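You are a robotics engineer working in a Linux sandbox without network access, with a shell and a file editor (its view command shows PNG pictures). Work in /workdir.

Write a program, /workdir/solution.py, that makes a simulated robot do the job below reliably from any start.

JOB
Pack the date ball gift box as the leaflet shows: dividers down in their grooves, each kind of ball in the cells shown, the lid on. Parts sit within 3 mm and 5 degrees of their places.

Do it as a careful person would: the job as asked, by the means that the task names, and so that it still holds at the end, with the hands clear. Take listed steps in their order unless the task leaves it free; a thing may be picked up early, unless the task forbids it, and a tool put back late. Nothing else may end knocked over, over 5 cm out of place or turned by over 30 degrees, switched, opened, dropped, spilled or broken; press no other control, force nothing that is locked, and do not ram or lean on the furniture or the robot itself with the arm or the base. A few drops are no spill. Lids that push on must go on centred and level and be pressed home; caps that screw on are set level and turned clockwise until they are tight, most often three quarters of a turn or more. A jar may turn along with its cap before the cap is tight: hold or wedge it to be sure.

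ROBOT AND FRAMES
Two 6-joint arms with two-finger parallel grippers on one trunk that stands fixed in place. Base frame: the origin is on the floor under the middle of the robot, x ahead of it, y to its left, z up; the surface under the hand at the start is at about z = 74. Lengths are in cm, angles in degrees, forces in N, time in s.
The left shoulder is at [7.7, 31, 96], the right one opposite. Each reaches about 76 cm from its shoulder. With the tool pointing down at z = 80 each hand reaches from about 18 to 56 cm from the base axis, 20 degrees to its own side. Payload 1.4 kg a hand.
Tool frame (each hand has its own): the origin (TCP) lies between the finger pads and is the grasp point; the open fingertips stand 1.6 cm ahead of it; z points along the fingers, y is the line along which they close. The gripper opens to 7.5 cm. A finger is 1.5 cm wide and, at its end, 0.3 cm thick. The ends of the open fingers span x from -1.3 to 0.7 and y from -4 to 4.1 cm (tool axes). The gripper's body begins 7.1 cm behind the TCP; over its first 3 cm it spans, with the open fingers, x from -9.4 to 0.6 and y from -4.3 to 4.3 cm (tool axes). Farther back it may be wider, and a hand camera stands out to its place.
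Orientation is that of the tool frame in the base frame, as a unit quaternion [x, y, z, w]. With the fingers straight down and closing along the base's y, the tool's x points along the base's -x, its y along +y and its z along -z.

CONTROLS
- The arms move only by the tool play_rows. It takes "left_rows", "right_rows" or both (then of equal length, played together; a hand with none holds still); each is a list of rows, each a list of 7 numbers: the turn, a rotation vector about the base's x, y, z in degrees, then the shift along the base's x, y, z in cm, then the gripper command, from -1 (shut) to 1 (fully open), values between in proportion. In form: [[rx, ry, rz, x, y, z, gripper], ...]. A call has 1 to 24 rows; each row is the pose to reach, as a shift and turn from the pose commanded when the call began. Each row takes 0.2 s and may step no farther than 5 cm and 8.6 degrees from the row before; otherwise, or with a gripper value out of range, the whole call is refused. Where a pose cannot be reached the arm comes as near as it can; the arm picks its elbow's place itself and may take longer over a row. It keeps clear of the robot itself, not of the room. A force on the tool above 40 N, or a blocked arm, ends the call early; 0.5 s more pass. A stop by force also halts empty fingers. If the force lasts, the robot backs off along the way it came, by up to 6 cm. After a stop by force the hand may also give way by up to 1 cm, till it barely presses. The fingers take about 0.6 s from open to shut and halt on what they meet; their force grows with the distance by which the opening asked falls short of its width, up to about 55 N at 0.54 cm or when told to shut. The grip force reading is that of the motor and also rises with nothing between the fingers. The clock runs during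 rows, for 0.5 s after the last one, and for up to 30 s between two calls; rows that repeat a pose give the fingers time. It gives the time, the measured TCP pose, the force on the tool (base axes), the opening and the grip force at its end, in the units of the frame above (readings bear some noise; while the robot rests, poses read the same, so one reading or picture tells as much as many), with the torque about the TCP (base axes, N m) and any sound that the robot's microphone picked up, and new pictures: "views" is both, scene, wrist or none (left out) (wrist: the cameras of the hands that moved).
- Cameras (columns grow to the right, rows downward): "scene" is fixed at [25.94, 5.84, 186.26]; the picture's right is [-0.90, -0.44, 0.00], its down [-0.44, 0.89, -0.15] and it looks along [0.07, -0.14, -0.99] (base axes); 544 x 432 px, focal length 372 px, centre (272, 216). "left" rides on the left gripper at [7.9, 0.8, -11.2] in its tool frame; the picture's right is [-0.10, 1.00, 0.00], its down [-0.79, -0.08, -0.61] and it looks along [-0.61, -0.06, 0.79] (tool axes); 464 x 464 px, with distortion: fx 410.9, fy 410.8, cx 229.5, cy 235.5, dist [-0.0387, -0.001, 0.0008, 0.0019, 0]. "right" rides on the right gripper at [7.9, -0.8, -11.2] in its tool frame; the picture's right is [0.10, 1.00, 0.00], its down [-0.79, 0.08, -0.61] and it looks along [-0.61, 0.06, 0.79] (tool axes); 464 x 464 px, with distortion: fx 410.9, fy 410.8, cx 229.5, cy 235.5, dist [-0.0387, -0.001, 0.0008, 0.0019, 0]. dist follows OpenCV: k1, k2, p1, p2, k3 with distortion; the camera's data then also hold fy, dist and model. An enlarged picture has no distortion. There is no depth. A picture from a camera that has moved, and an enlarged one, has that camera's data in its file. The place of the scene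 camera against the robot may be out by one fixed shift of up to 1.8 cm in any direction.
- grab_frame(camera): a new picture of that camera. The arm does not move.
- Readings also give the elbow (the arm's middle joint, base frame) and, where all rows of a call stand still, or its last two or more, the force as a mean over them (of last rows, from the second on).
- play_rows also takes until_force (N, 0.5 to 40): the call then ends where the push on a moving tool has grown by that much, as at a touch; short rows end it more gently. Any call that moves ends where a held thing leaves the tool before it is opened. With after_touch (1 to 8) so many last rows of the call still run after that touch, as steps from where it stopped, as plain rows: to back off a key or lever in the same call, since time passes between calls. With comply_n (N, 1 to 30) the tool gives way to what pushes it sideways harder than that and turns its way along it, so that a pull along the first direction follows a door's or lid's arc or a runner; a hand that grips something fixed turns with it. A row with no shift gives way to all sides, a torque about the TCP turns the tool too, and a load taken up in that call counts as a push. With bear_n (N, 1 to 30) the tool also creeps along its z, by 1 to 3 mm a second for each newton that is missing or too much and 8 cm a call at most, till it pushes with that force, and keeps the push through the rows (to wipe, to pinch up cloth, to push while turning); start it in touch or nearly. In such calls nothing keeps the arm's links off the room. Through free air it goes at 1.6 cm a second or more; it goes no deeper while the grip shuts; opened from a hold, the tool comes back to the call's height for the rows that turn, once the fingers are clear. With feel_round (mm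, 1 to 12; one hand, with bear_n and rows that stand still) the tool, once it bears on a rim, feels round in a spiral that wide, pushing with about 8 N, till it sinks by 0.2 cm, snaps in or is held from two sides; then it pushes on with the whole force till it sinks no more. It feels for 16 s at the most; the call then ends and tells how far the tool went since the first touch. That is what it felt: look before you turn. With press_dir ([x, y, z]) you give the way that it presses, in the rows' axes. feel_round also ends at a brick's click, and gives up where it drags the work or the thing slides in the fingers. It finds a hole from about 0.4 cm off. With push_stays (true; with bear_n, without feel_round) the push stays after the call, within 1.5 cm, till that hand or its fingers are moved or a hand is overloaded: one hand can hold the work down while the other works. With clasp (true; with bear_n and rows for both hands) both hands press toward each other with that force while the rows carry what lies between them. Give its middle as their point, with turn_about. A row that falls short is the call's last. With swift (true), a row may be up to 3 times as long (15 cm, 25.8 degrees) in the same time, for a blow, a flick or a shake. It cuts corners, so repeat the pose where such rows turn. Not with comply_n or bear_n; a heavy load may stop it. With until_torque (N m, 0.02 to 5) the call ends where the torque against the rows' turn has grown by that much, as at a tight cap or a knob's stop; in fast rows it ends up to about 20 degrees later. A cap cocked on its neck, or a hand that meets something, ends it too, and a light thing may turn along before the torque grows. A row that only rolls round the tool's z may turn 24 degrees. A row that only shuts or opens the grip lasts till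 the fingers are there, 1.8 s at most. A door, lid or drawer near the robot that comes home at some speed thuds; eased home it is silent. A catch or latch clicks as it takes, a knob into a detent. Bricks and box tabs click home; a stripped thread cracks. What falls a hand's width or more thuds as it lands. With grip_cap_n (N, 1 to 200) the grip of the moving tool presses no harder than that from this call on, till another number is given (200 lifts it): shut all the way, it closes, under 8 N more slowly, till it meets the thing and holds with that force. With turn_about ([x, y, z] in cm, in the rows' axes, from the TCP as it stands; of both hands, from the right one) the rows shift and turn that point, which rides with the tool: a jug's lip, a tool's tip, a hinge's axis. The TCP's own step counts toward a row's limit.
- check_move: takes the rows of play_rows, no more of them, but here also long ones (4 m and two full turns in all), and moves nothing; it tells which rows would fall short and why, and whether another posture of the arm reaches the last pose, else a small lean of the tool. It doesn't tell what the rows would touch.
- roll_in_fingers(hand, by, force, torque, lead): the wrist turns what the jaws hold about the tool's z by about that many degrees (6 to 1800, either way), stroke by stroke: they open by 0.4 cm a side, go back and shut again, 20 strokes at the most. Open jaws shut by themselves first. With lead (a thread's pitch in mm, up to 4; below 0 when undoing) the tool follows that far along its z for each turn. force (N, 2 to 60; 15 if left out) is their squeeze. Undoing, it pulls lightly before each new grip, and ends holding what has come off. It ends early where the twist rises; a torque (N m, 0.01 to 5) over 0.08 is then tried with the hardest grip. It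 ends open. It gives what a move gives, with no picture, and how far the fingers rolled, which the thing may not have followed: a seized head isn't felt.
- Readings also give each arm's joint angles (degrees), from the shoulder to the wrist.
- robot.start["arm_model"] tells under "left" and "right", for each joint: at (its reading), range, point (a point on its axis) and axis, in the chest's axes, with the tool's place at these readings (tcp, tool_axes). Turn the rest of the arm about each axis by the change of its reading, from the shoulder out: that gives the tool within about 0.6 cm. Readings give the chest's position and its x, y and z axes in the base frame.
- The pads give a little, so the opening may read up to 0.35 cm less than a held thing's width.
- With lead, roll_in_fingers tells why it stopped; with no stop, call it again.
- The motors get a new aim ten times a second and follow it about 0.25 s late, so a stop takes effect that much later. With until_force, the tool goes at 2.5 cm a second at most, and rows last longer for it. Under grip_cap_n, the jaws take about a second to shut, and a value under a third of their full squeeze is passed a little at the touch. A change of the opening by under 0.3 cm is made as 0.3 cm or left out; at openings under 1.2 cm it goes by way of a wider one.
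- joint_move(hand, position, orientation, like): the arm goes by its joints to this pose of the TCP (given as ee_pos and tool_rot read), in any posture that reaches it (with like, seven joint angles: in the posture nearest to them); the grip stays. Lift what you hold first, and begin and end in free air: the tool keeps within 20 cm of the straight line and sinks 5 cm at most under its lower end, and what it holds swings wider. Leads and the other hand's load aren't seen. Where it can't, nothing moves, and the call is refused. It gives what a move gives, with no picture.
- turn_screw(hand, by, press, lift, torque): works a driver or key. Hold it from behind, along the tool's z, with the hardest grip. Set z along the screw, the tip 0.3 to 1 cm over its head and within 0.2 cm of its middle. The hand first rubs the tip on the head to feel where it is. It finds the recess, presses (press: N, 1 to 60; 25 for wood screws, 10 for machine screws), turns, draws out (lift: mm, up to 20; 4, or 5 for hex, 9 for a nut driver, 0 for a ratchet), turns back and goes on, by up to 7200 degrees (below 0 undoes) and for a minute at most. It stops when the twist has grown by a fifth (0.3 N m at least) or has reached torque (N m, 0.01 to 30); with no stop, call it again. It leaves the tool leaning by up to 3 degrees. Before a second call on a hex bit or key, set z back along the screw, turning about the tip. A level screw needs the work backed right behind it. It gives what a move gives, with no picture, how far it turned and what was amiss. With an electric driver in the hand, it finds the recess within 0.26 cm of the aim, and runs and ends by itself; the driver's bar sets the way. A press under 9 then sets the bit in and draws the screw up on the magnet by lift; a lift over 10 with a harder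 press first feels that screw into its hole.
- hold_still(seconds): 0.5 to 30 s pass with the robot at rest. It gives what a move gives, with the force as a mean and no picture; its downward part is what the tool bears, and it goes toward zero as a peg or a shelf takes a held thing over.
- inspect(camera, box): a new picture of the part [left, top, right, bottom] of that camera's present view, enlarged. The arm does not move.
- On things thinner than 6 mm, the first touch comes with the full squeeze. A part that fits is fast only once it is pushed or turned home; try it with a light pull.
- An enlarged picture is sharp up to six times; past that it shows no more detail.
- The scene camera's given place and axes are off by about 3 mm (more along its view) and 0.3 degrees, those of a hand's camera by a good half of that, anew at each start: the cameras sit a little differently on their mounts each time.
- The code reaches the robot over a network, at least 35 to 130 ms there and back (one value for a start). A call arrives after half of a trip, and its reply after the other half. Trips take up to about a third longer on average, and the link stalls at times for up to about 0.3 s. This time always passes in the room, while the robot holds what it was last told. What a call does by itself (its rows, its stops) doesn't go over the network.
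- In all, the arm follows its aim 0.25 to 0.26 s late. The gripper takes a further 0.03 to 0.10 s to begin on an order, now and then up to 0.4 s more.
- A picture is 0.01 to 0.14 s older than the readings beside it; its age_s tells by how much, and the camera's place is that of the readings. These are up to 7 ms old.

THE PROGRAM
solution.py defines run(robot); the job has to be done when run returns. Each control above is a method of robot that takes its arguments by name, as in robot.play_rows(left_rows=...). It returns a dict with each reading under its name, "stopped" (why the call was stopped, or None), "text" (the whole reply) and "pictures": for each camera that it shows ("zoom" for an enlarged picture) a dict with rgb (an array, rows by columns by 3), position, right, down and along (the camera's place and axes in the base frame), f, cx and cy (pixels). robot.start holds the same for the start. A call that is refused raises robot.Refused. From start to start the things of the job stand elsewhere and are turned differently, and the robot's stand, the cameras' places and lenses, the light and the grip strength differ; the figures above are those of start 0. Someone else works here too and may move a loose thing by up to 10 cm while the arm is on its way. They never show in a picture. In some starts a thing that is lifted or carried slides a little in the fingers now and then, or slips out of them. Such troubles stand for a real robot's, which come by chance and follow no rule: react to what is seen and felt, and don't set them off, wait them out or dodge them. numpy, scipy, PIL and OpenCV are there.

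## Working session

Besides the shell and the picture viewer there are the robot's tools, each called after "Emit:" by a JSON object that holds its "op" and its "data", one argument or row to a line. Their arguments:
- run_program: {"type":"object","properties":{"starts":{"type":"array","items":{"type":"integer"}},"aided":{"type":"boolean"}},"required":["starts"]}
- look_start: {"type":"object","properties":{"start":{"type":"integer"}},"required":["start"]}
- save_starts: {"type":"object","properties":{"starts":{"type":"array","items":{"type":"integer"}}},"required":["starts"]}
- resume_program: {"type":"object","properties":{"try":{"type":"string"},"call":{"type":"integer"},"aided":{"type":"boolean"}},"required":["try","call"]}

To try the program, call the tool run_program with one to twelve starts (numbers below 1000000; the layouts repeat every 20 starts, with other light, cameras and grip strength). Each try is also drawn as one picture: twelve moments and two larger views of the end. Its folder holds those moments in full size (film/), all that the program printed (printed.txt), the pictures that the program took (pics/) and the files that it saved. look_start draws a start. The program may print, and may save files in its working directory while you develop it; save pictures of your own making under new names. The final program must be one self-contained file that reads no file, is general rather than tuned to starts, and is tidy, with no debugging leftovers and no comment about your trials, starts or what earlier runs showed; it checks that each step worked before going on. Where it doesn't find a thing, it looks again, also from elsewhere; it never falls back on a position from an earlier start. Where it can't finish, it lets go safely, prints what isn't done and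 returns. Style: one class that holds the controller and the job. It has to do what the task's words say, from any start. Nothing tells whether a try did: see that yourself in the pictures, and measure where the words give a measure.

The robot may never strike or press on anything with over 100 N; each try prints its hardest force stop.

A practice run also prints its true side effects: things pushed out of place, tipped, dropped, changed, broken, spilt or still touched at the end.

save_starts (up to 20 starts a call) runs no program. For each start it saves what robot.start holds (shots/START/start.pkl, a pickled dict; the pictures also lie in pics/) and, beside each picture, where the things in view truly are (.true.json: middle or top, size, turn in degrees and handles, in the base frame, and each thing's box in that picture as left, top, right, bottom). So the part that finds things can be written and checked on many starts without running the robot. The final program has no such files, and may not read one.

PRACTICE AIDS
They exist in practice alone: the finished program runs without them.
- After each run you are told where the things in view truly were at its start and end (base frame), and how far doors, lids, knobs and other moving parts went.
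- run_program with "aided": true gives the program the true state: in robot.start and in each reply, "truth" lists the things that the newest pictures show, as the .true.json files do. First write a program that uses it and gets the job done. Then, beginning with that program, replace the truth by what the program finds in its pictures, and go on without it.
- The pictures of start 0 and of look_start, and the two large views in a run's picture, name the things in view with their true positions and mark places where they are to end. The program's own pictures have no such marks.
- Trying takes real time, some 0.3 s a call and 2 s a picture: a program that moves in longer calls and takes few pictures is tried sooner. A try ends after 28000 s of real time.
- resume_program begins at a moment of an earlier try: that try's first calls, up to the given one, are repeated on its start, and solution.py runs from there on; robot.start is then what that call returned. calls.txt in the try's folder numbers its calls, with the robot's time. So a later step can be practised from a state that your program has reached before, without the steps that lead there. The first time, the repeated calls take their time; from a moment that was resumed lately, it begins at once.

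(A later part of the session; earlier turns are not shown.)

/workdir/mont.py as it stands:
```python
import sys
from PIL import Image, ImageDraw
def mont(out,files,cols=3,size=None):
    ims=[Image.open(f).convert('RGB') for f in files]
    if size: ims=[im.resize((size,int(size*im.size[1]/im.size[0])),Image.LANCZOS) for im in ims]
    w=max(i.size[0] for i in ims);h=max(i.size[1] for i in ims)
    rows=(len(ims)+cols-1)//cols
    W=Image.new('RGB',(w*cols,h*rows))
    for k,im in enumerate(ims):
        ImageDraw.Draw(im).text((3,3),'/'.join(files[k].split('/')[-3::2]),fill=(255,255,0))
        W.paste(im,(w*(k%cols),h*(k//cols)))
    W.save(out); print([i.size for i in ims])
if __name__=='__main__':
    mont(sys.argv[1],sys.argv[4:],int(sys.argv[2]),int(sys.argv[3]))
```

View /workdir/v/m.png

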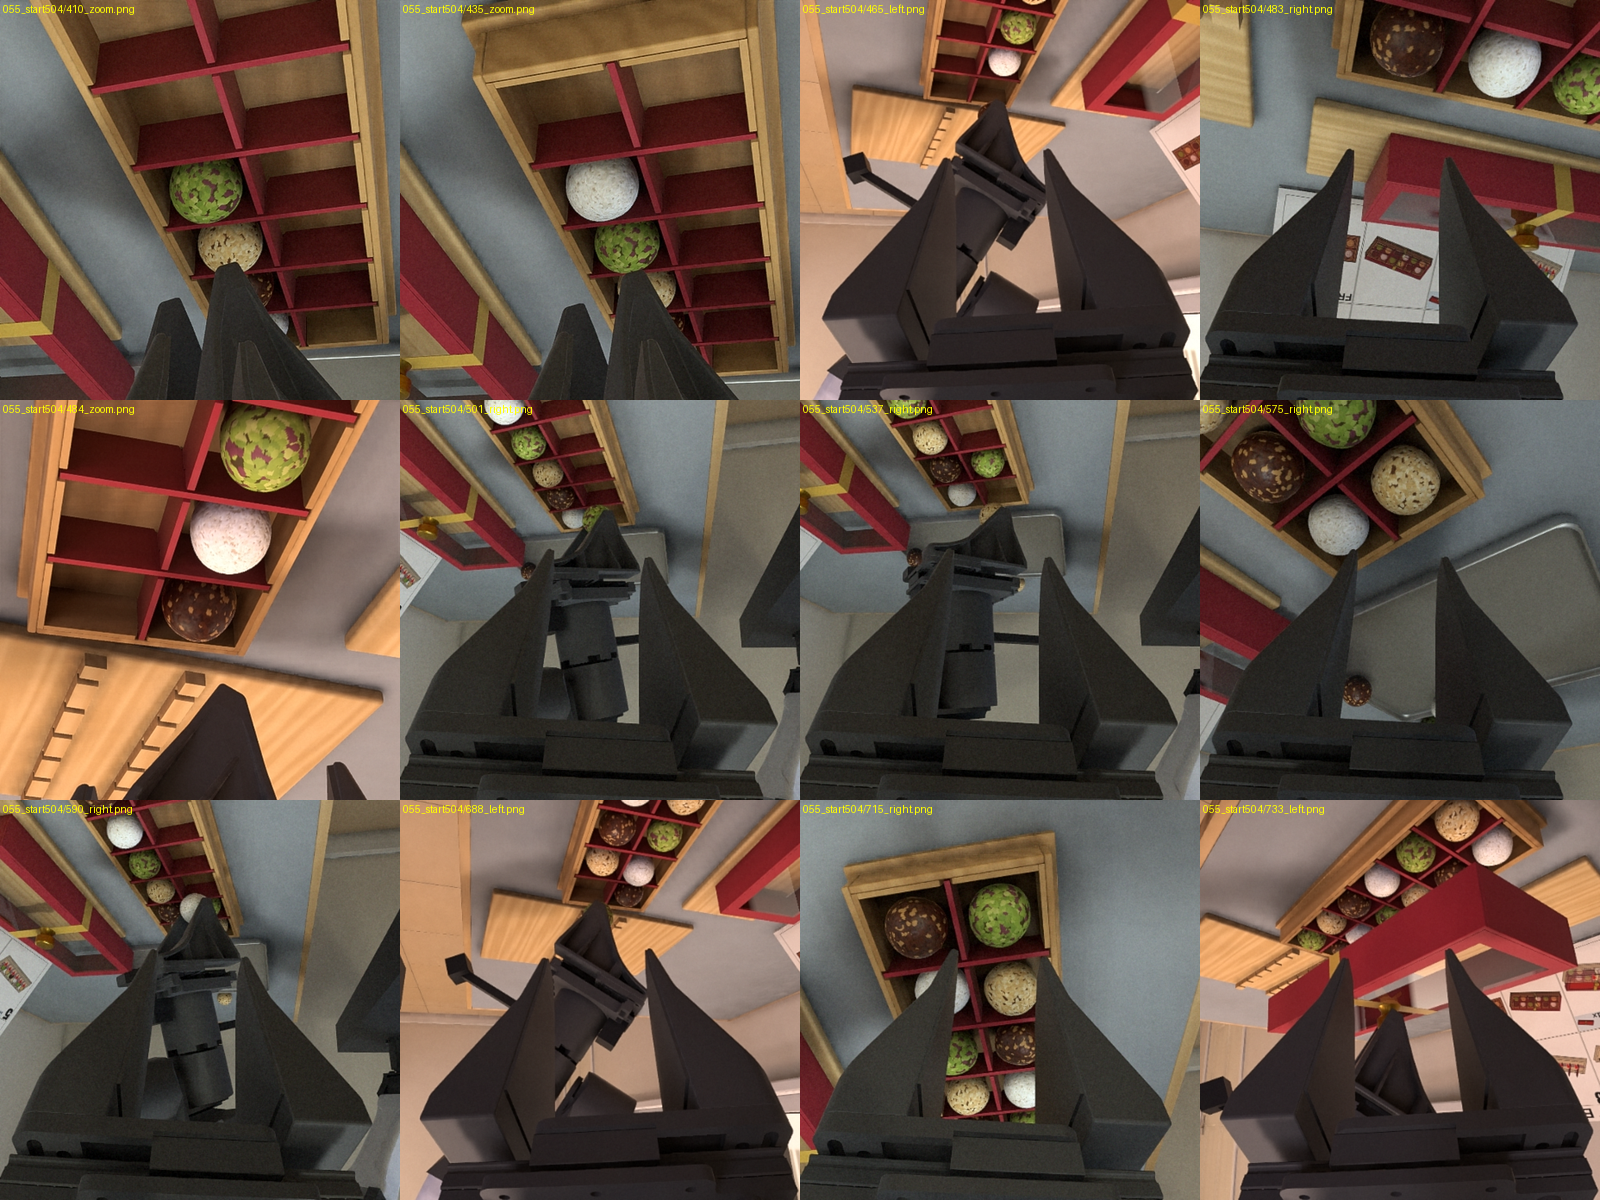

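```bash
cd /workdir && P=runs/055_start504/pics; python3 mont.py v/m.png 4 400 $P/715_right.png $P/716_zoom.png $P/735_right.png $P/736_zoom.png $P/747_right.png $P/748_zoom.png $P/751_right.png $P/754_right.png $P/758_right.png $P/761_right.png $P/766_left.png $P/767_right.png; tail -50 runs/055_start504/calls.txt | tr '\n' ';'
```

```text
[(400, 400), (400, 400), (400, 400), (400, 400), (400, 400), (400, 400), (400, 400), (400, 400), (400, 400), (400, 400), (400, 400), (400, 400)]
664 1029.2 s play_rows;665 1029.3 s grab_frame;666 1031.3 s play_rows;667 1031.4 s grab_frame;668 1032.6 s play_rows;669 1034.9 s play_rows;670 1035.0 s grab_frame;671 1037.2 s play_rows;672 1039.1 s play_rows;673 1042.5 s play_rows;674 1047.9 s play_rows;675 1048.0 s grab_frame;676 1050.8 s play_rows;677 1050.8 s grab_frame;678 1050.9 s inspect;679 1052.3 s play_rows;680 1054.6 s play_rows;681 1055.8 s play_rows;682 1058.2 s play_rows;683 1059.3 s play_rows;684 1061.7 s play_rows;685 1062.9 s play_rows;686 1065.2 s play_rows;687 1066.4 s play_rows;688 1068.8 s play_rows;689 1068.8 s grab_frame;690 1068.9 s inspect;691 1070.2 s play_rows;692 1072.6 s play_rows;693 1072.6 s grab_frame;694 1072.7 s inspect;695 1075.2 s play_rows;696 1075.3 s grab_frame;697 1075.3 s inspect;698 1077.3 s play_rows;699 1079.0 s play_rows;700 1079.1 s grab_frame;701 1079.1 s inspect;702 1081.0 s play_rows;703 1081.1 s grab_frame;704 1081.2 s inspect;705 1083.1 s play_rows;706 1084.2 s play_rows;707 1086.2 s play_rows;708 1086.2 s grab_frame;709 1086.3 s grab_frame;710 1091.9 s play_rows;711 1092.6 s play_rows;712 1098.0 s play_rows;713 1099.0 s play_rows;
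```

View /workdir/v/m.png

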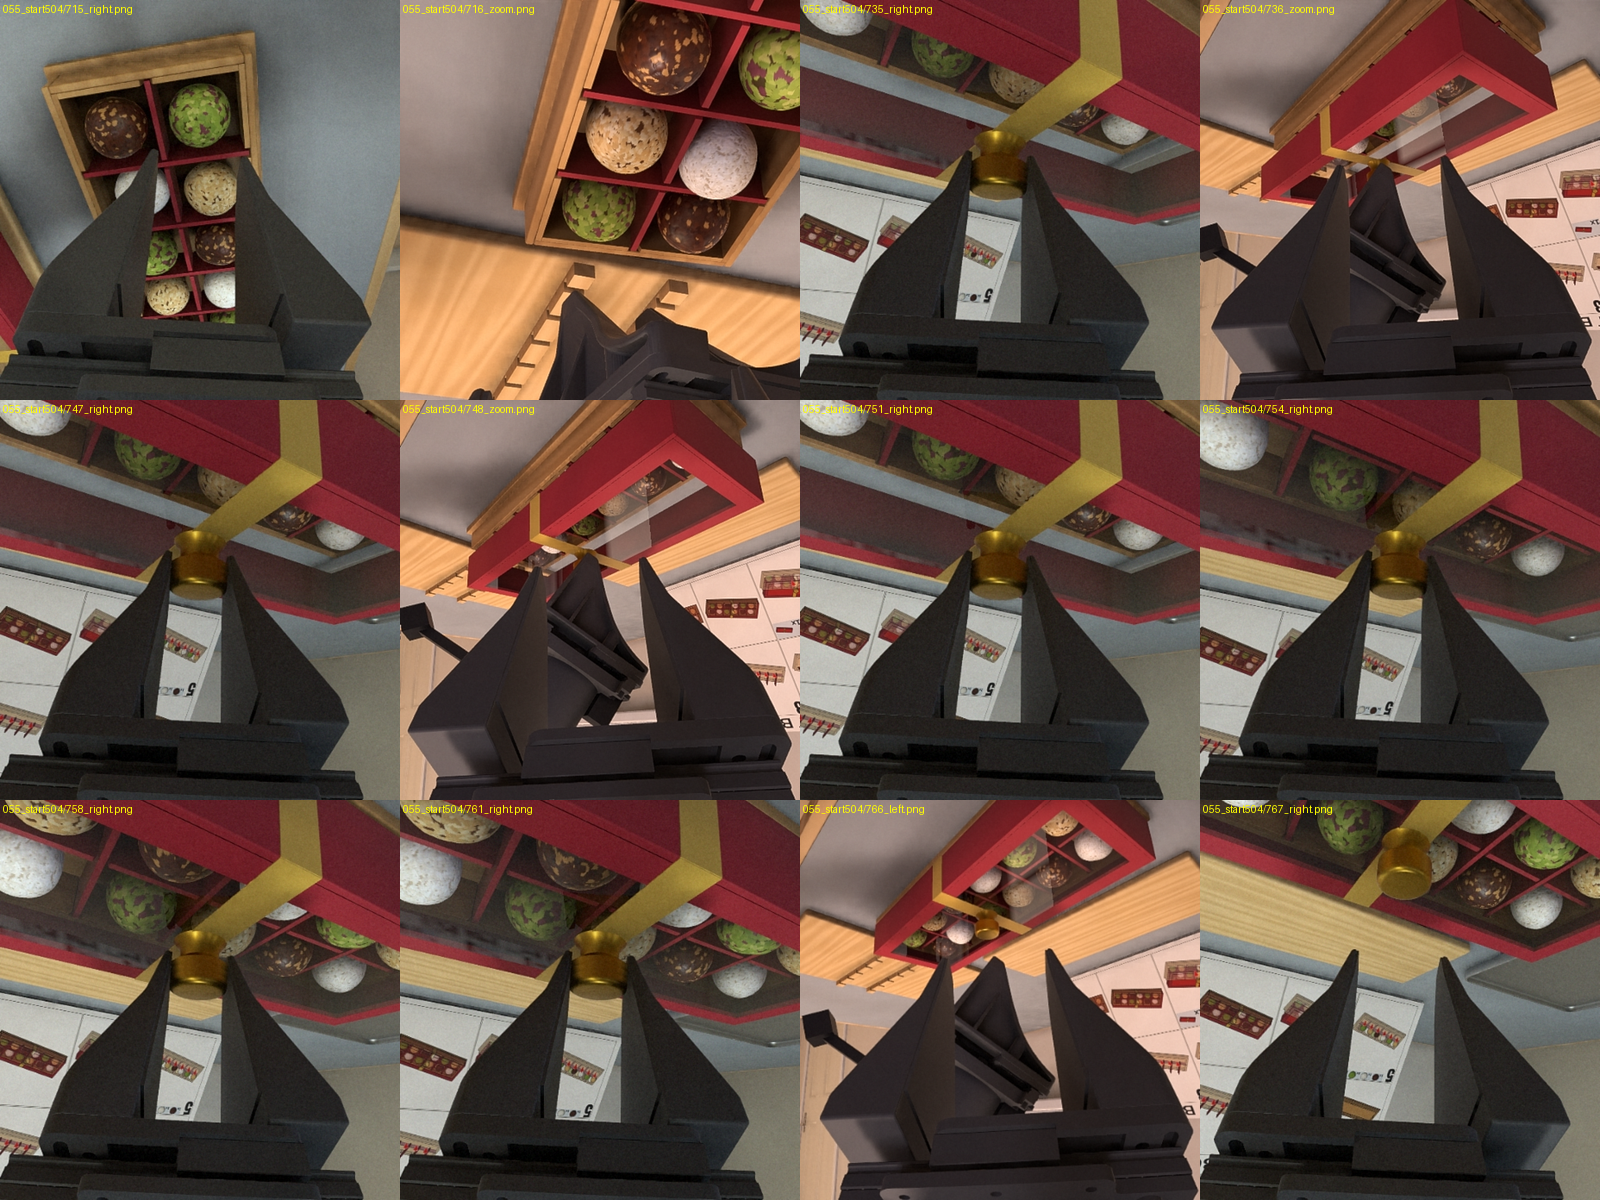

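View /workdir/runs/055_start504/film.png

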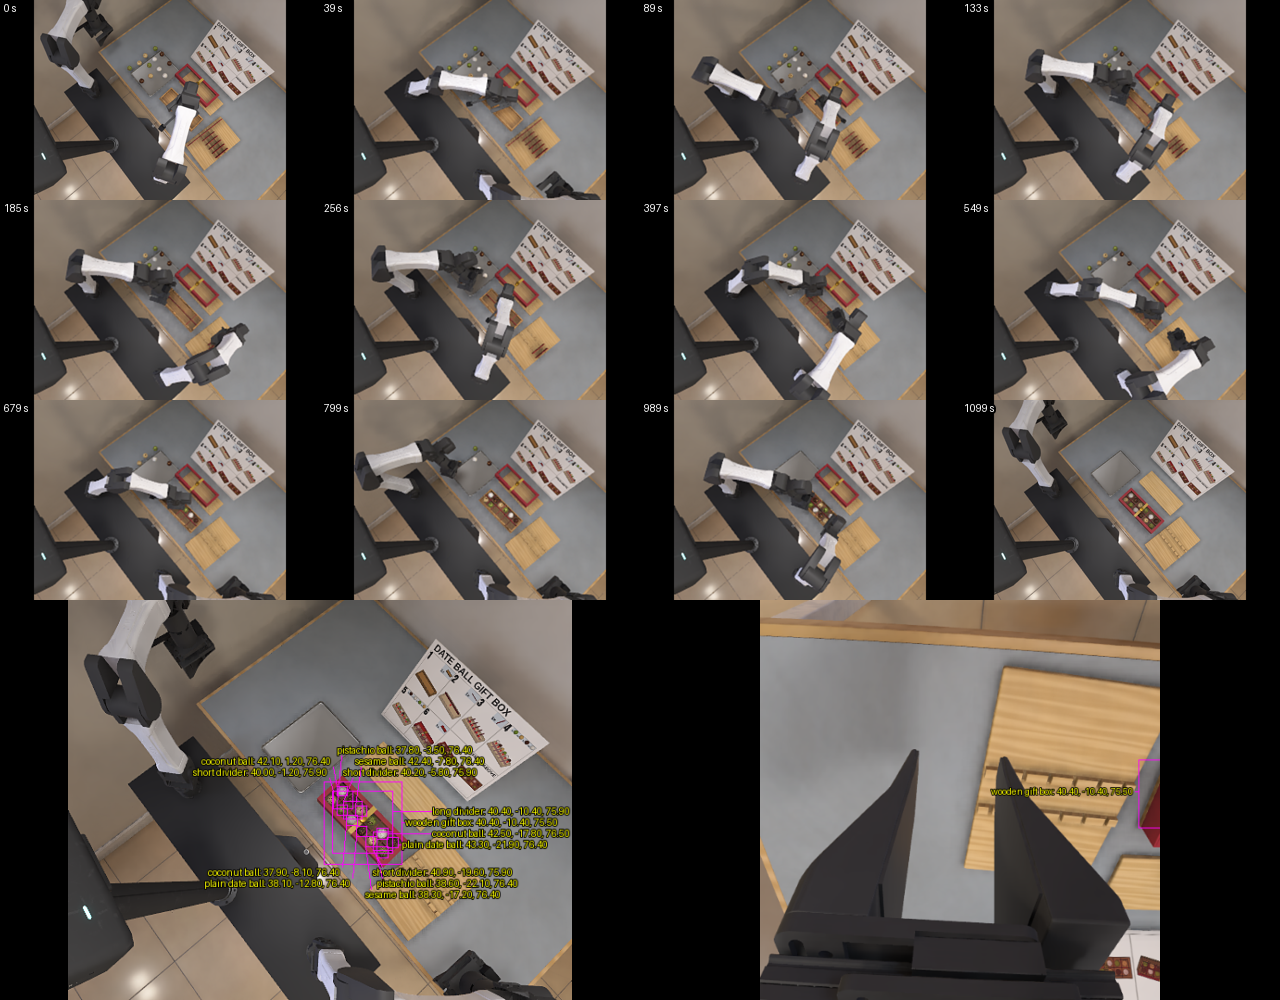

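```bash
cd /workdir && sed -n 420,860p solution.py
```

```text
    return ((pixels >= margin) & (pixels <= np.array([w - 1, h - 1]) - margin)).all(-1)


def sample(image, pixels):
    flat = np.clip(pixels.reshape(-1, 2), -9, 9999).astype(np.float32)
    grid = np.vstack([flat, np.zeros((1024 - len(flat) % 1024, 2), np.float32)]).reshape(-1, 1024, 2)
    out = cv2.remap(image, grid, None, cv2.INTER_LINEAR, borderMode=cv2.BORDER_REPLICATE)
    return out.reshape((-1,) + image.shape[2:])[:len(flat)].reshape(pixels.shape[:-1] + image.shape[2:])


def tones(rgb):
    """Redness, warmth and log brightness of colours."""
    r, g, b = rgb[..., 0] + 4, rgb[..., 1] + 4, rgb[..., 2] + 4
    return np.stack([(r - g) / (r + g), (r - b) / (r + b), np.log(r + g + b)], -1)


def is_red(t):
    return (t[..., 0] > 0.3) & (t[..., 1] < t[..., 0] + 0.18)


def is_wood(t):
    return (t[..., 1] > 0.14) & (t[..., 1] > t[..., 0] + 0.06)


def cast(origin, dirs, parts):
    """What rays meet first: the distance, the stuff, and the axis of the face."""
    dist, stuff, face = np.full(len(dirs), 1e3), np.full(len(dirs), PLAIN), np.full(len(dirs), 2)
    for part in parts:
        pose, b = pose_of(part), part.shape.blocks.astype(np.float32)
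        o, d = apply(inv(pose), origin).astype(np.float32), (dirs @ pose[:3, :3]).astype(np.float32)
        d = 1 / np.where(np.abs(d) < 1e-7, 1e-7, d)
        t0, t1 = d * (b[:, :3].min(0) - o), d * (b[:, 3:6].max(0) - o)
        some = np.flatnonzero(np.minimum(t0, t1).max(1) < np.maximum(t0, t1).min(1))
        t0, t1 = (d[some].T[:, :, None] * (corner - o).T[:, None] for corner in (b[:, :3], b[:, 3:6]))
        near = np.minimum(t0, t1)
        enter = near.max(0)
        enter = np.where((enter < np.maximum(t0, t1).min(0)) & (enter > 0), enter, 1e4)
        rows, first = np.arange(len(some)), enter.argmin(1)
        hit = enter[rows, first] < dist[some]
        rows, first, some = rows[hit], first[hit], some[hit]
        dist[some], stuff[some], face[some] = enter[rows, first], b[first, 6], near[:, rows, first].argmax(0)
    return dist, stuff, face


def subset(bag, keep):
    return Bag(**{name: value[keep] for name, value in vars(bag).items()})


def edges(view, parts):
    """The edges that a view should show, and the step of tone expected across each."""
    eye, found = view.pose[:3, 3], []
    solids = parts + [thing for thing in view.clutter if not any(thing is part for part in parts)]
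    for i, part in enumerate(parts):
        s, pose = part.shape, pose_of(part)
        sight = unit(s.points - apply(inv(pose), eye))
        side = np.cross(sight, s.axes)
        facing = (sight * s.outward < 0).sum(1)
        outline = unit(side) * np.sign((side * s.outward).sum(1))[:, None]
        rounded = s.points + s.bevel[:, None] * (np.where(facing[:, None] == 1, outline, unit(s.outward)) - s.outward)
        e = Bag(sharp=apply(pose, s.points), point=apply(pose, rounded), side=unit(side) @ pose[:3, :3].T,
                along=s.axes @ pose[:3, :3].T, span=s.span, own=s.stuff, part=np.full(len(side), i))
        found.append(subset(e, (facing > 0) & (norm(side) > 0.15)))
    e = Bag(**{name: np.concatenate([vars(f)[name] for f in found]) for name in vars(found[0])})
    e.pixel, e.depth = project(view, e.point)
    e = subset(e, inside(view, e.pixel, 4) & (e.depth > 3) & (sample(view.blind, e.pixel) == 0))
    e = subset(e, cast(eye, unit(e.sharp - eye), solids)[0] > norm(e.sharp - eye) - 0.06)
    e.scale, far = view.f[0] / e.depth, norm(e.sharp - eye)
    off = e.side * np.maximum(0.04, 1.2 / e.scale)[:, None]
    (d0, s0, f0), (d1, s1, f1) = (cast(eye, unit(e.sharp + s * off - eye), solids) for s in (-1, 1))
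    seen = ((d0 < far + 0.6) & (s0 == e.own)) | ((d1 < far + 0.6) & (s1 == e.own))
    seen &= (np.minimum(d0, d1) > far - 0.6) & (s0 != BLANK) & (s1 != BLANK)
    recess = (f0 == f1) & (f0 != 2) & (s0 == WOOD) & (np.abs(d0 - d1) > 0.22)
    e.tone = np.select([(s0 == RED) != (s1 == RED), s0 != s1, (f0 != f1) | recess], [0, 1, 2], -1)
    signs = [2 * (s1 == RED) - 1, 2 * (s1 == WOOD) - 1, np.sign(d0 - d1)]
    e.sign = np.select([e.tone == 0, e.tone == 1, recess], signs, 1 * (f1 == 2) - 1 * (f0 == 2))
    e.stuff = np.c_[s0, s1]
    e = subset(e, seen & (e.tone >= 0))
    tangent = (project(view, e.point + 0.05 * e.along)[0] - e.pixel) / 0.05
    e.normal = unit(tangent)[:, ::-1] * [1, -1]
    e.normal *= np.sign(((project(view, e.point + 0.05 * e.side)[0] - e.pixel) * e.normal).sum(1))[:, None]
    e.half = unit(tangent) * np.minimum(0.35 * e.span * norm(tangent), 9)[:, None]
    return e


def measure(view, e, reach):
    """Up to three offsets across each edge, within reach, where the picture has the expected step."""
    r = int(np.clip(reach * np.median(e.scale), 2, 60)) + 3
    across, rows = np.arange(-r, r + 1), np.arange(len(e.pixel))
    line = e.pixel[:, None] + across[None, :, None] * e.normal[:, None]
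    colour = sample(view.rgb, line[:, :, None] + np.linspace(-1, 1, 7)[:, None] * e.half[:, None, None]).mean(2)
    slope = norm(colour[:, 2:] - colour[:, :-2])
    before, at, after = slope[:, 1:-3], slope[:, 2:-2], slope[:, 3:-1]
    t = tones(colour)
    sides = t[:, 1:-5], t[:, 5:-1]
    step = (sides[1] - sides[0])[rows, :, e.tone]
    step = np.where(e.sign[:, None] == 0, np.abs(step), step * e.sign[:, None]) / STEP_NEEDED[e.tone, None]
    good = (at > before) & (at >= after) & (at > 5) & (step > 1) & inside(view, line[:, 3:-3], 3)
    good &= sample(view.blind, line[:, 3:-3]) == 0
    for side, other, stuff in zip(sides, sides[::-1], e.stuff.T[:, :, None]):
        good &= np.select([stuff == RED, stuff == WOOD, e.tone[:, None] == 1],
                          [is_red(side), is_wood(side), side[..., 1] < 0.55 * other[..., 1]], True)
    offset = across[3:-3] + 0.5 * (before - after) / np.minimum(before - 2 * at + after, -1e-6)
    merit = np.where(good, at * np.minimum(step, 2), 0)
    best = np.argsort(-merit, axis=1)[:, :3]
    merit, offset = merit[rows[:, None], best], offset[rows[:, None], best]
    return np.where(merit > 0.3 * merit[:, :1], offset, 1e3)


def fit(views, parts, reaches, rigid=False):
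    """Move the parts and the cameras, each within its slack, till the models lie on the pictures' edges.

    With rigid, the parts that ride on the first stay as they are on it.
    Each part and view is told how many of its edge points were found, and what share of the expected ones.
    """
    free = [view.eye for view in views] + (parts[:1] if rigid else parts)
    bodies = list({id(b): b for b in free if b.slack is not None}.values())
    start = [b.local.copy() for b in bodies]
    stiff = np.diag(1 / np.concatenate([b.slack for b in bodies]) ** 2)
    for item in parts + views:
        item.found, item.share = 0, 0.0
    for reach in reaches:
        rows = []
        for k, view in enumerate(views):
            e = edges(aimed(view), parts)
            e = subset(e, (e.tone < 2) | (reach < 0.4) | ((e.span < 0.65) & (reach < 1.2)))
            if not len(e.pixel):
                continue
            offsets = measure(view, e, reach)
            lateral = ((e.pixel - view.centre) / view.f * e.normal).sum(1)
            pull = np.c_[e.normal, -lateral] * e.scale[:, None] @ view.pose[:3, :3].T
            columns = []
            for b in bodies:
                T = pose_of(b)
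                share = np.array([rides_on(p, b) for p in parts], float)[e.part] - rides_on(view.eye, b)
                twist = np.radians(1) * np.cross(e.point - T[:3, 3], pull)
                columns.append(share[:, None] * np.c_[twist @ T[:3, :3], pull @ T[:3, :3]])
            rows.append((np.hstack(columns), offsets, e.scale, e.part, np.full(len(offsets), k), e.tone))
        if not rows:
            return
        J, offsets, scale, owner, source, tone = (np.concatenate(column) for column in zip(*rows))
        drift = np.concatenate([gap(np.eye(4), inv(T) @ b.local) for b, T in zip(bodies, start)])
        x = np.zeros(len(drift))
        for shrink in (1.5, 1.2, 1.0, 0.8, 0.65, 0.5, 0.4, 0.4):
            miss = offsets - (J @ x)[:, None]
            miss = miss[np.arange(len(miss)), np.abs(miss).argmin(1)]
            weight = np.clip(1 - (miss / np.maximum(reach * shrink * scale, 1.2)) ** 2, 0, 1) ** 2
            weight /= 0.5 ** 2 + (max(0.03, 0.3 * reach) * scale) ** 2
            x = np.linalg.solve(J.T @ (J * weight[:, None]) + stiff, J.T @ (weight * (miss + J @ x)) - stiff @ drift)
        for b, step in zip(bodies, x.reshape(-1, 6)):
            b.local = b.local @ moved(np.eye(4), step)
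    counted = np.where(np.array([part.name == "box" for part in parts])[owner], tone > 0, tone < 2)
    for items, index in ((parts, owner), (views, source)):
        for i, item in enumerate(items):
            item.found = int((counted & (index == i) & (weight > 0)).sum())
            item.share = item.found / max((counted & (index == i)).sum(), 1)
    for view in views:
        aimed(view)


def step_maps(view, spread):
    """For redness and warmth and twelve directions: whether the picture has such a step close by."""
    t = tones(cv2.GaussianBlur(view.rgb, (0, 0), 0.8))
    kernel = cv2.getStructuringElement(cv2.MORPH_ELLIPSE, (2 * spread + 1,) * 2)
    maps = []
    for k, kind in enumerate((is_red(t), is_wood(t))):
        dx, dy = (cv2.Sobel(np.ascontiguousarray(t[..., k]), cv2.CV_32F, *order) for order in ((1, 0), (0, 1)))
        strength = np.clip(np.hypot(dx, dy) / (3 * STEP_NEEDED[k]) - 0.4, 0, 1)
        strength *= cv2.dilate(kind.astype(np.uint8), np.ones((5, 5), np.uint8))
        angle = np.degrees(np.arctan2(dy, dx))
        for direction in range(0, 360, 30):
            near = cv2.dilate(strength * (np.abs(wrap(angle - direction)) < 27), kernel)
            maps.append(cv2.GaussianBlur(near, (0, 0), 0.5 * spread))
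    return np.array(maps)


def seek(view, parts, span, swing, step):
    """Level poses of a group of parts, within span and swing of the first one's, that suit the outlines best."""
    pose = pose_of(parts[0])
    e = edges(aimed(view), parts)
    e = subset(e, e.tone < 2)
    if len(e.pixel) < 15:
        return []
    e = subset(e, np.unique(np.linspace(0, len(e.pixel) - 1, 140).astype(int)))
    maps = step_maps(view, int(np.clip(0.5 * step * np.median(e.scale), 1, 12)))
    shifts = np.array(list(product(np.arange(-span, span + 1e-6, step), repeat=2)))
    shifts = np.c_[shifts, np.zeros(len(shifts))]
    results = []
    for yaw in np.linspace(-swing, swing, 2 * int(swing / (4 * step)) + 3):
        about = frame(pose[:3, 3], yaw) @ frame(-pose[:3, 3])
        points = apply(about, e.point)
        tangent = project(view, apply(about, e.point + 0.05 * e.along))[0] - project(view, points)[0]
        angle = bearing((e.normal * e.sign[:, None]).T) + bearing(tangent.T) - bearing(e.half.T)
        pixel = project(view, points + shifts[:, None])[0]
        within = inside(view, pixel)
        x, y = np.moveaxis(np.where(within[..., None], pixel + 0.5, 0).astype(int), -1, 0)
        score = (maps[12 * e.tone + np.round(angle / 30).astype(int) % 12, y, x] * within).mean(1)
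        results += [(score[k], frame(shifts[k]) @ about @ pose) for k in np.argsort(-score)[:40]]
    best = []
    for score, T in sorted(results, key=lambda result: -result[0]):
        if len(best) < 3 and all(norm(T[:3, 3] - other[:3, 3]) > 1.5 for _, other in best):
            best.append((score, T))
    return best


# ---------------------------------------------------------------- balls and the leaflet's key

def edge_field(view, faint):
    """The doubled direction of the change of colour at each pixel: of length near 1 where it is more than faint."""
    colour = cv2.GaussianBlur(np.log(view.rgb + 20), (0, 0), 0.9)
    dx, dy = (cv2.Sobel(colour, cv2.CV_32F, *order, scale=1 / 8) for order in ((1, 0), (0, 1)))
    xx, xy, yy = (dx * dx).sum(2), (dx * dy).sum(2), (dy * dy).sum(2)
    return np.dstack([xx - yy, 2 * xy]) / (xx + yy + faint * np.sqrt(xx + yy) + 1e-6)[..., None]


def rings(view, centres, radii, count):
    """Pixels along spokes round these centres, which spokes are in sight, and their directions."""
    sight = unit(centres - view.pose[:3, 3])
    u, angles = unit(np.cross(sight, view.pose[:3, 0])), np.linspace(0, 2 * np.pi, count, endpoint=False)[:, None]
    spokes = np.cos(angles) * u[..., None, :] + np.sin(angles) * np.cross(sight, u)[..., None, :]
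    pixels = project(view, centres[..., None, None, :] + np.array(radii)[:, None] * spokes[..., None, :])[0]
    return pixels, (inside(view, pixels, 2) & (sample(view.blind, pixels) == 0)).all(-1), spokes


def roundness(field, pixels):
    """How well the picture's edges run round the rings, from -1 to 1 for each of their pixels."""
    tangent = unit(np.roll(pixels, 1, -3) - np.roll(pixels, -1, -3))
    (x, y), (cos, sin) = np.moveaxis(tangent, -1, 0), np.moveaxis(sample(field, pixels), -1, 0)
    return (y * y - x * x) * cos - 2 * x * y * sin


def outline(view, centre):
    """Fit a circle to the ball near this centre. Its size in the picture tells how far off it is."""
    eye, offsets, field = view.pose[:3, 3], np.linspace(-0.5, 0.5, 51), edge_field(view, 0.05)
    grid = np.array(list(product(np.linspace(-1, 1, 11), np.linspace(-1, 1, 11), np.linspace(-0.4, 0.4, 5))))
    for reach in (0.3, 0.1, 0.04):
        pixels, clear, spokes = rings(view, centre, BALL_RADIUS + offsets, 72)
        if clear.mean() < 0.35:
            return None
        match, axes = np.maximum(roundness(field, pixels)[clear], 0) ** 2, spokes[[0, 18]]
        at = np.interp(reach * (grid[:, :2] @ axes @ spokes[clear].T + grid[:, 2:]), offsets, np.arange(51))
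        scores = np.interp(at + 51 * np.arange(len(match)), np.arange(match.size), match.ravel()).sum(1)
        best = reach * grid[scores.argmax()]
        centre = eye + (centre + best[:2] @ axes - eye) * BALL_RADIUS / (BALL_RADIUS + best[2])
    pixels, clear, _ = rings(view, centre, BALL_RADIUS + np.linspace(-0.1, 0.1, 5), 72)
    if (roundness(edge_field(view, 0.004), pixels)[clear].max(1) > 0.72).sum() < 0.7 * max(clear.sum(), 32):
        return None
    return centre


def trace(views, centre, reach):
    """The place, within reach of this centre, where a ball suits the edges of all views best; and how well in each."""
    grid = np.array(list(product(np.linspace(-1, 1, 11), repeat=3)))
    fields = [cv2.GaussianBlur(edge_field(view, 0.05), (0, 0), 0.03 * view.f[0] / norm(centre - view.pose[:3, 3]))
              for view in views]
    for share in (1, 0.3):
        centres = centre + share * grid * reach
        match = [roundness(field, rings(view, centres, [BALL_RADIUS], 60)[0]) for view, field in zip(views, fields)]
        match = (np.maximum(match, 0) ** 2).mean((2, 3))
        best = match.sum(0).argmax()
        centre = centres[best]
    return centre, match[:, best]


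def fingertip_shift(views):
    """How far the fingertips are, in these views of one hand, from where its camera's given place has them."""
    sides = zip(TIP_OUTLINE, TIP_OUTLINE[1:], (14, 6, 14))
    edge = np.vstack([np.linspace(a, b, n, endpoint=False) for a, b, n in sides])
    hand, field = views[-1].eye, np.mean([edge_field(view, 0.03) for view in views], 0)
    tips, shift = np.array([(edge + (0, hand.width / 2, 0)) * (1, side, 1) for side in (-1, 1)]), np.zeros(3)
    for reach in (0.9, 0.3, 0.1):
        shifts = shift + reach * np.array(list(product(np.linspace(-1, 1, 13), repeat=3)))
        pixels = project(views[-1], apply(hand.local, tips + shifts[:, None, None]))[0]
        match = roundness(cv2.GaussianBlur(field, (0, 0), 2.5 * reach), pixels[..., None, :])[..., 1:-1, 0]
        shift = shifts[((np.maximum(match, 0) ** 2).mean((1, 2)) - 0.1 * norm(shifts) ** 2).argmax()]
    return shift


def kind_of(view, centre):
    """Which kind a ball is. The light's cast shows on the grey around it, and shifts redness half as far as warmth."""
    colour = sample(view.rgb, rings(view, centre, BALL_RADIUS * np.linspace(0.1, 1.6, 16), 72)[0])
    redness, warmth, _ = tones(colour[:, :7].mean((0, 1)))
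    hue, grey = redness - warmth / 2, np.percentile(tones(colour[:, -4:])[..., 1], 25)
    return KINDS.index("pistachio" if hue < -0.075 else "coconut" if warmth - grey / 2 < 0.14 else
                       "sesame" if hue < -0.005 else "plain date")


def pinpoint(guess, spread, sightings):
    """A ball's centre from a guess and from (camera, centre) pairs. These tell the direction better than the range."""
    weight = np.diag(1 / np.array(spread) ** 2)
    moment = weight @ guess
    for eye, centre in sightings:
        along = np.outer(*[unit(centre - eye)] * 2)
        more = (np.eye(3) - along) / (0.005 * norm(centre - eye)) ** 2 + along / (0.025 * norm(centre - eye)) ** 2
        weight, moment = weight + more, moment + more @ centre
    return np.linalg.solve(weight, moment)


def spot_balls(view, near=None, span=0.0):
    """The centres of the balls that lie about in a view, all or those within a span of a point."""
    middle = at_height(view, view.centre * [1, 0.5], BALL_Z)[0] if near is None else near
    size = view.f[0] / norm(middle - view.pose[:3, 3])
    grid = np.arange(0, len(view.rgb), max(2.0, 0.2 * size))
    centres = at_height(view, np.array(list(product(grid, grid))), middle[2])
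    centres = centres[norm(centres - view.pose[:3, 3]) < 70]
    if near is not None:
        centres = centres[norm(centres - near) < span]
    pixels, clear, _ = rings(view, centres, [BALL_RADIUS], 24)
    match = roundness(cv2.GaussianBlur(edge_field(view, 0.01), (0, 0), 0.08 * size), pixels)[..., 0]
    score = (match * clear).sum(1) / np.maximum(clear.sum(1), 16)
    balls = []
    while len(score) and score.max() > (0.4 if near is None else 0.25):
        balls.append(outline(view, centres[score.argmax()]))
        score[norm(centres - centres[score.argmax()]) < 2.8] = 0
    return [centre for centre in balls if centre is not None]


def spot_rims(view):
    """Points along the long straight edges in a view, such as the tray's rim, and a little beyond their ends."""
    found = cv2.createLineSegmentDetector().detect(view.rgb.mean(2).astype(np.uint8))[0].reshape(-1, 2, 2)
    start, end = (at_height(view, found[:, k], TABLE_Z + 1.2) for k in (0, 1))
    long, beyond = (norm(end - start) > 3.5) & (sample(view.blind, found.mean(1)) == 0), 2 * unit(end - start)
    return np.linspace((start - beyond)[long], (end + beyond)[long], 60).reshape(-1, 3)


def read_key(view):
    """The kind of ball that the leaflet's picture from above shows in each cell, or None."""
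    ink = (tones(cv2.GaussianBlur(view.rgb, (0, 0), 1))[..., 1] > 0.24).astype(np.uint8)
    ink = cv2.morphologyEx(ink, cv2.MORPH_CLOSE, np.ones((3, 3), np.uint8))
    plan = np.float32([(5.8, 15), (-5.8, 15), (5.8, -15), (-5.8, -15)])
    disc = np.array([p for p in product(np.linspace(-1, 1, 7), repeat=2) if norm(np.array(p)) <= 1])
    least, key = 0.055, None
    for contour in cv2.findContours(ink, cv2.RETR_LIST, cv2.CHAIN_APPROX_SIMPLE)[0]:
        corners = cv2.approxPolyDP(cv2.convexHull(contour), 0.03 * cv2.arcLength(contour, True), True)[:, 0]
        if len(corners) != 4 or cv2.contourArea(contour) < 1200 or not inside(view, corners, 3).all():
            continue
        sight = rays(view, corners)
        sides = np.argsort(-bearing(sight.T)).reshape(2, 2)
        order = [k for side in sides for k in side[np.argsort(-sight[side, 2])]]
        warp = cv2.getPerspectiveTransform(plan, np.float32(corners[order]))
        cells, paper = (tones(np.median(sample(view.rgb, cv2.perspectiveTransform(np.float32(points), warp)), 1))
                        for points in (CELLS[:, None, :2] + disc, [plan * (1.5, 0.8)]))
        for gain in np.linspace(0.8, 1.25, 10):
            unlike = norm((gain * (cells - paper)[:, None] - PRINTED_TONES) * (1.6, 1, 0.2))
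            if unlike.min(1).max() < least:
                least, key = unlike.min(1).max(), unlike.argmin(1).tolist()
    return key

# ---------------------------------------------------------------- the robot

def sense(arm, reply):
    """Take in an arm's readings. The place of the tool is given more finely than the joint angles."""
    q = np.array(reply[arm.name + "_joint angles"])[JOINTS]
    T, J, _ = forward(arm, q)
    arm.q = q + np.linalg.pinv(J[3:]) @ (reply[arm.name + "_ee_pos"] - T[:3, 3])
    arm.read = forward(arm, arm.q)[0]
    arm.hand.local, arm.hand.width = true_pose(arm, arm.read), reply[arm.name + "_grip_width"]


def make_arm(start, name):
    model, picture = start["arm_model"][name], start["pictures"][name]
    chest, tool = frame(start["chest position"]), frame(model["tcp"])
    chest[:3, :3] = np.array(start["chest axes"]).T
    tool[:3, :3] = Rot.from_matrix(np.array(model["tool_axes"]).T).as_matrix()
    axes, points, zero, limits = (np.array(model[key], float)[JOINTS] for key in ("axis", "point", "at", "range"))
    limits[ELBOW, 0] = LEAST_BEND
    arm = Bag(name=name, side=1 if name == "left" else -1, chest=chest, tool=tool, axes=unit(axes), points=points,
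              zero=zero, limits=limits, base=apply(chest, points[0]), hand=body(name, None, None, slack=HAND_SLACK),
              opening=FULL_OPENING, pickup=None, least_width=0, adrift=False, sag=np.zeros(6), drag=JOINT_DRAG,
              site="start", bias=np.zeros(6), biases={})
    sense(arm, start)
    arm.mount = arm.hand.mount = inv(arm.read) @ camera_frame(picture)
    arm.command, arm.lens = arm.read, make_view(picture, arm.hand)
    return arm

class Packer:
    """The controller and the job."""

    def __init__(self, robot):
        self.robot = robot
        self.left, self.right = self.arms = [make_arm(robot.start, name) for name in ("left", "right")]
        self.box = body("box", box_shape(), frame((38, -5, TABLE_Z)), slack=RESTING_SLACK)
        self.lid = body("lid", lid_shape(), frame((55, -5, TABLE_Z + LID_REST)), slack=RESTING_SLACK)
        self.rack = body("rack", rack_shape(), frame((39, -28, TABLE_Z)), slack=RESTING_SLACK)
        self.dividers = [body("short divider" if k else "long divider", divider_shape(k == 0),
                              frame((0, -k * RACK_PITCH, RACK_TOP)), self.rack, RACKED_SLACK) for k in range(6)]
        self.plate = body("plate", make_shape([block((0, PLATE_X), (-60, 60), (TABLE_Z, PLATE_Z), BLANK)]), frame())
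        self.key = None                 # the kind of ball for each cell
        self.balls, self.packed = [], {}
        self.rims = np.zeros((0, 3))    # points on the tray's rim, which the fingers keep off
        self.vacated = []               # spots where balls have lain
        self.failures = []              # poses of the hand that came to nothing

    # ------------------------------------------------------------ moving

    def other(self, arm):
        return self.left if arm is self.right else self.right

    def note(self, reply):
        for arm in self.arms:
            sense(arm, reply)
        return reply

    def play(self, arm, poses, **options):
        """Command these poses, a row each. Tells whether they were played to the end."""
        while len(poses):
            rows = [[*map(float, gap(arm.command, T)), 2 * arm.opening / FULL_OPENING - 1] for T in poses[:24]]
            reply = self.note(self.robot.play_rows(**{arm.name + "_rows": rows}, views="none", **options))
            arm.command, poses = poses[:24][-1], poses[24:]
            if reply["stopped"] or "out of reach" in reply["text"]:
                arm.command, arm.adrift = arm.read, True
                return False
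        return True

    def grip(self, arm, opening, **cap):
        """Work the fingers. The joints are not led meanwhile, or they would creep on."""
        arm.opening = opening
        self.play(arm, paced(arm.command, [forward(arm, arm.q + arm.sag)[0]] * (8 if cap else 3)), **cap)

    def drive(self, arm, path, free):
        """Take the joints along a path. Each is led by its dead band, which free moves measure."""
        heading, turning_point, commands = np.zeros(6), arm.q, []
        for last, q in zip([arm.q, *path], path):
            onward = np.where(np.abs(q - last) > 0.015, np.sign(q - last), heading)
            heading, turning_point = onward, np.where(onward != heading, last, turning_point)
            commands.append(q + arm.sag + heading * arm.drag)
        poses = [forward(arm, q)[0] for q in commands + [commands[-1]] * 2]
        if not self.play(arm, paced(arm.command, poses)):
            return False
        error = path[-1] - arm.q
        if free and arm.adrift:
            arm.command, arm.adrift = forward(arm, commands[-1] - error)[0], False
        elif free and np.abs(error).max() > 1.8:
            arm.adrift = True
        elif free:
            telling = (heading * (arm.q - turning_point) > 0.08) | (heading * error > 0)
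            error = np.clip(error, -0.7, 0.7) * telling
            arm.sag = 0.98 * arm.sag + 0.3 * error
            arm.drag = np.clip(arm.drag + 0.2 * heading * error, 0.1, 1.8)
        return True

    def route(self, arm, goals, pace):
```

```bash
cd /workdir && cat src/d_setup.py | sed -n 1,140p; cat src/devtail.py
```

```text
# ---------------------------------------------------------------- the robot

def sense(arm, reply):
    """Take in an arm's readings. The place of the tool is given more finely than the joint angles."""
    q = np.array(reply[arm.name + "_joint angles"])[JOINTS]
    T, J, _ = forward(arm, q)
    arm.q = q + np.linalg.pinv(J[3:]) @ (reply[arm.name + "_ee_pos"] - T[:3, 3])
    arm.read = forward(arm, arm.q)[0]
    arm.hand.local, arm.hand.width = true_pose(arm, arm.read), reply[arm.name + "_grip_width"]


def make_arm(start, name):
    model, picture = start["arm_model"][name], start["pictures"][name]
    chest, tool = frame(start["chest position"]), frame(model["tcp"])
    chest[:3, :3] = np.array(start["chest axes"]).T
    tool[:3, :3] = Rot.from_matrix(np.array(model["tool_axes"]).T).as_matrix()
    axes, points, zero, limits = (np.array(model[key], float)[JOINTS] for key in ("axis", "point", "at", "range"))
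    limits[ELBOW, 0] = LEAST_BEND
    arm = Bag(name=name, side=1 if name == "left" else -1, chest=chest, tool=tool, axes=unit(axes), points=points,
              zero=zero, limits=limits, base=apply(chest, points[0]), hand=body(name, None, None, slack=HAND_SLACK),
              opening=FULL_OPENING, pickup=None, least_width=0, adrift=False, sag=np.zeros(6), drag=JOINT_DRAG,
              site="start", bias=np.zeros(6), biases={})
    sense(arm, start)
    arm.mount = arm.hand.mount = inv(arm.read) @ camera_frame(picture)
    arm.command, arm.lens = arm.read, make_view(picture, arm.hand)
    return armcat: src/devtail.py: No such file or directory
```

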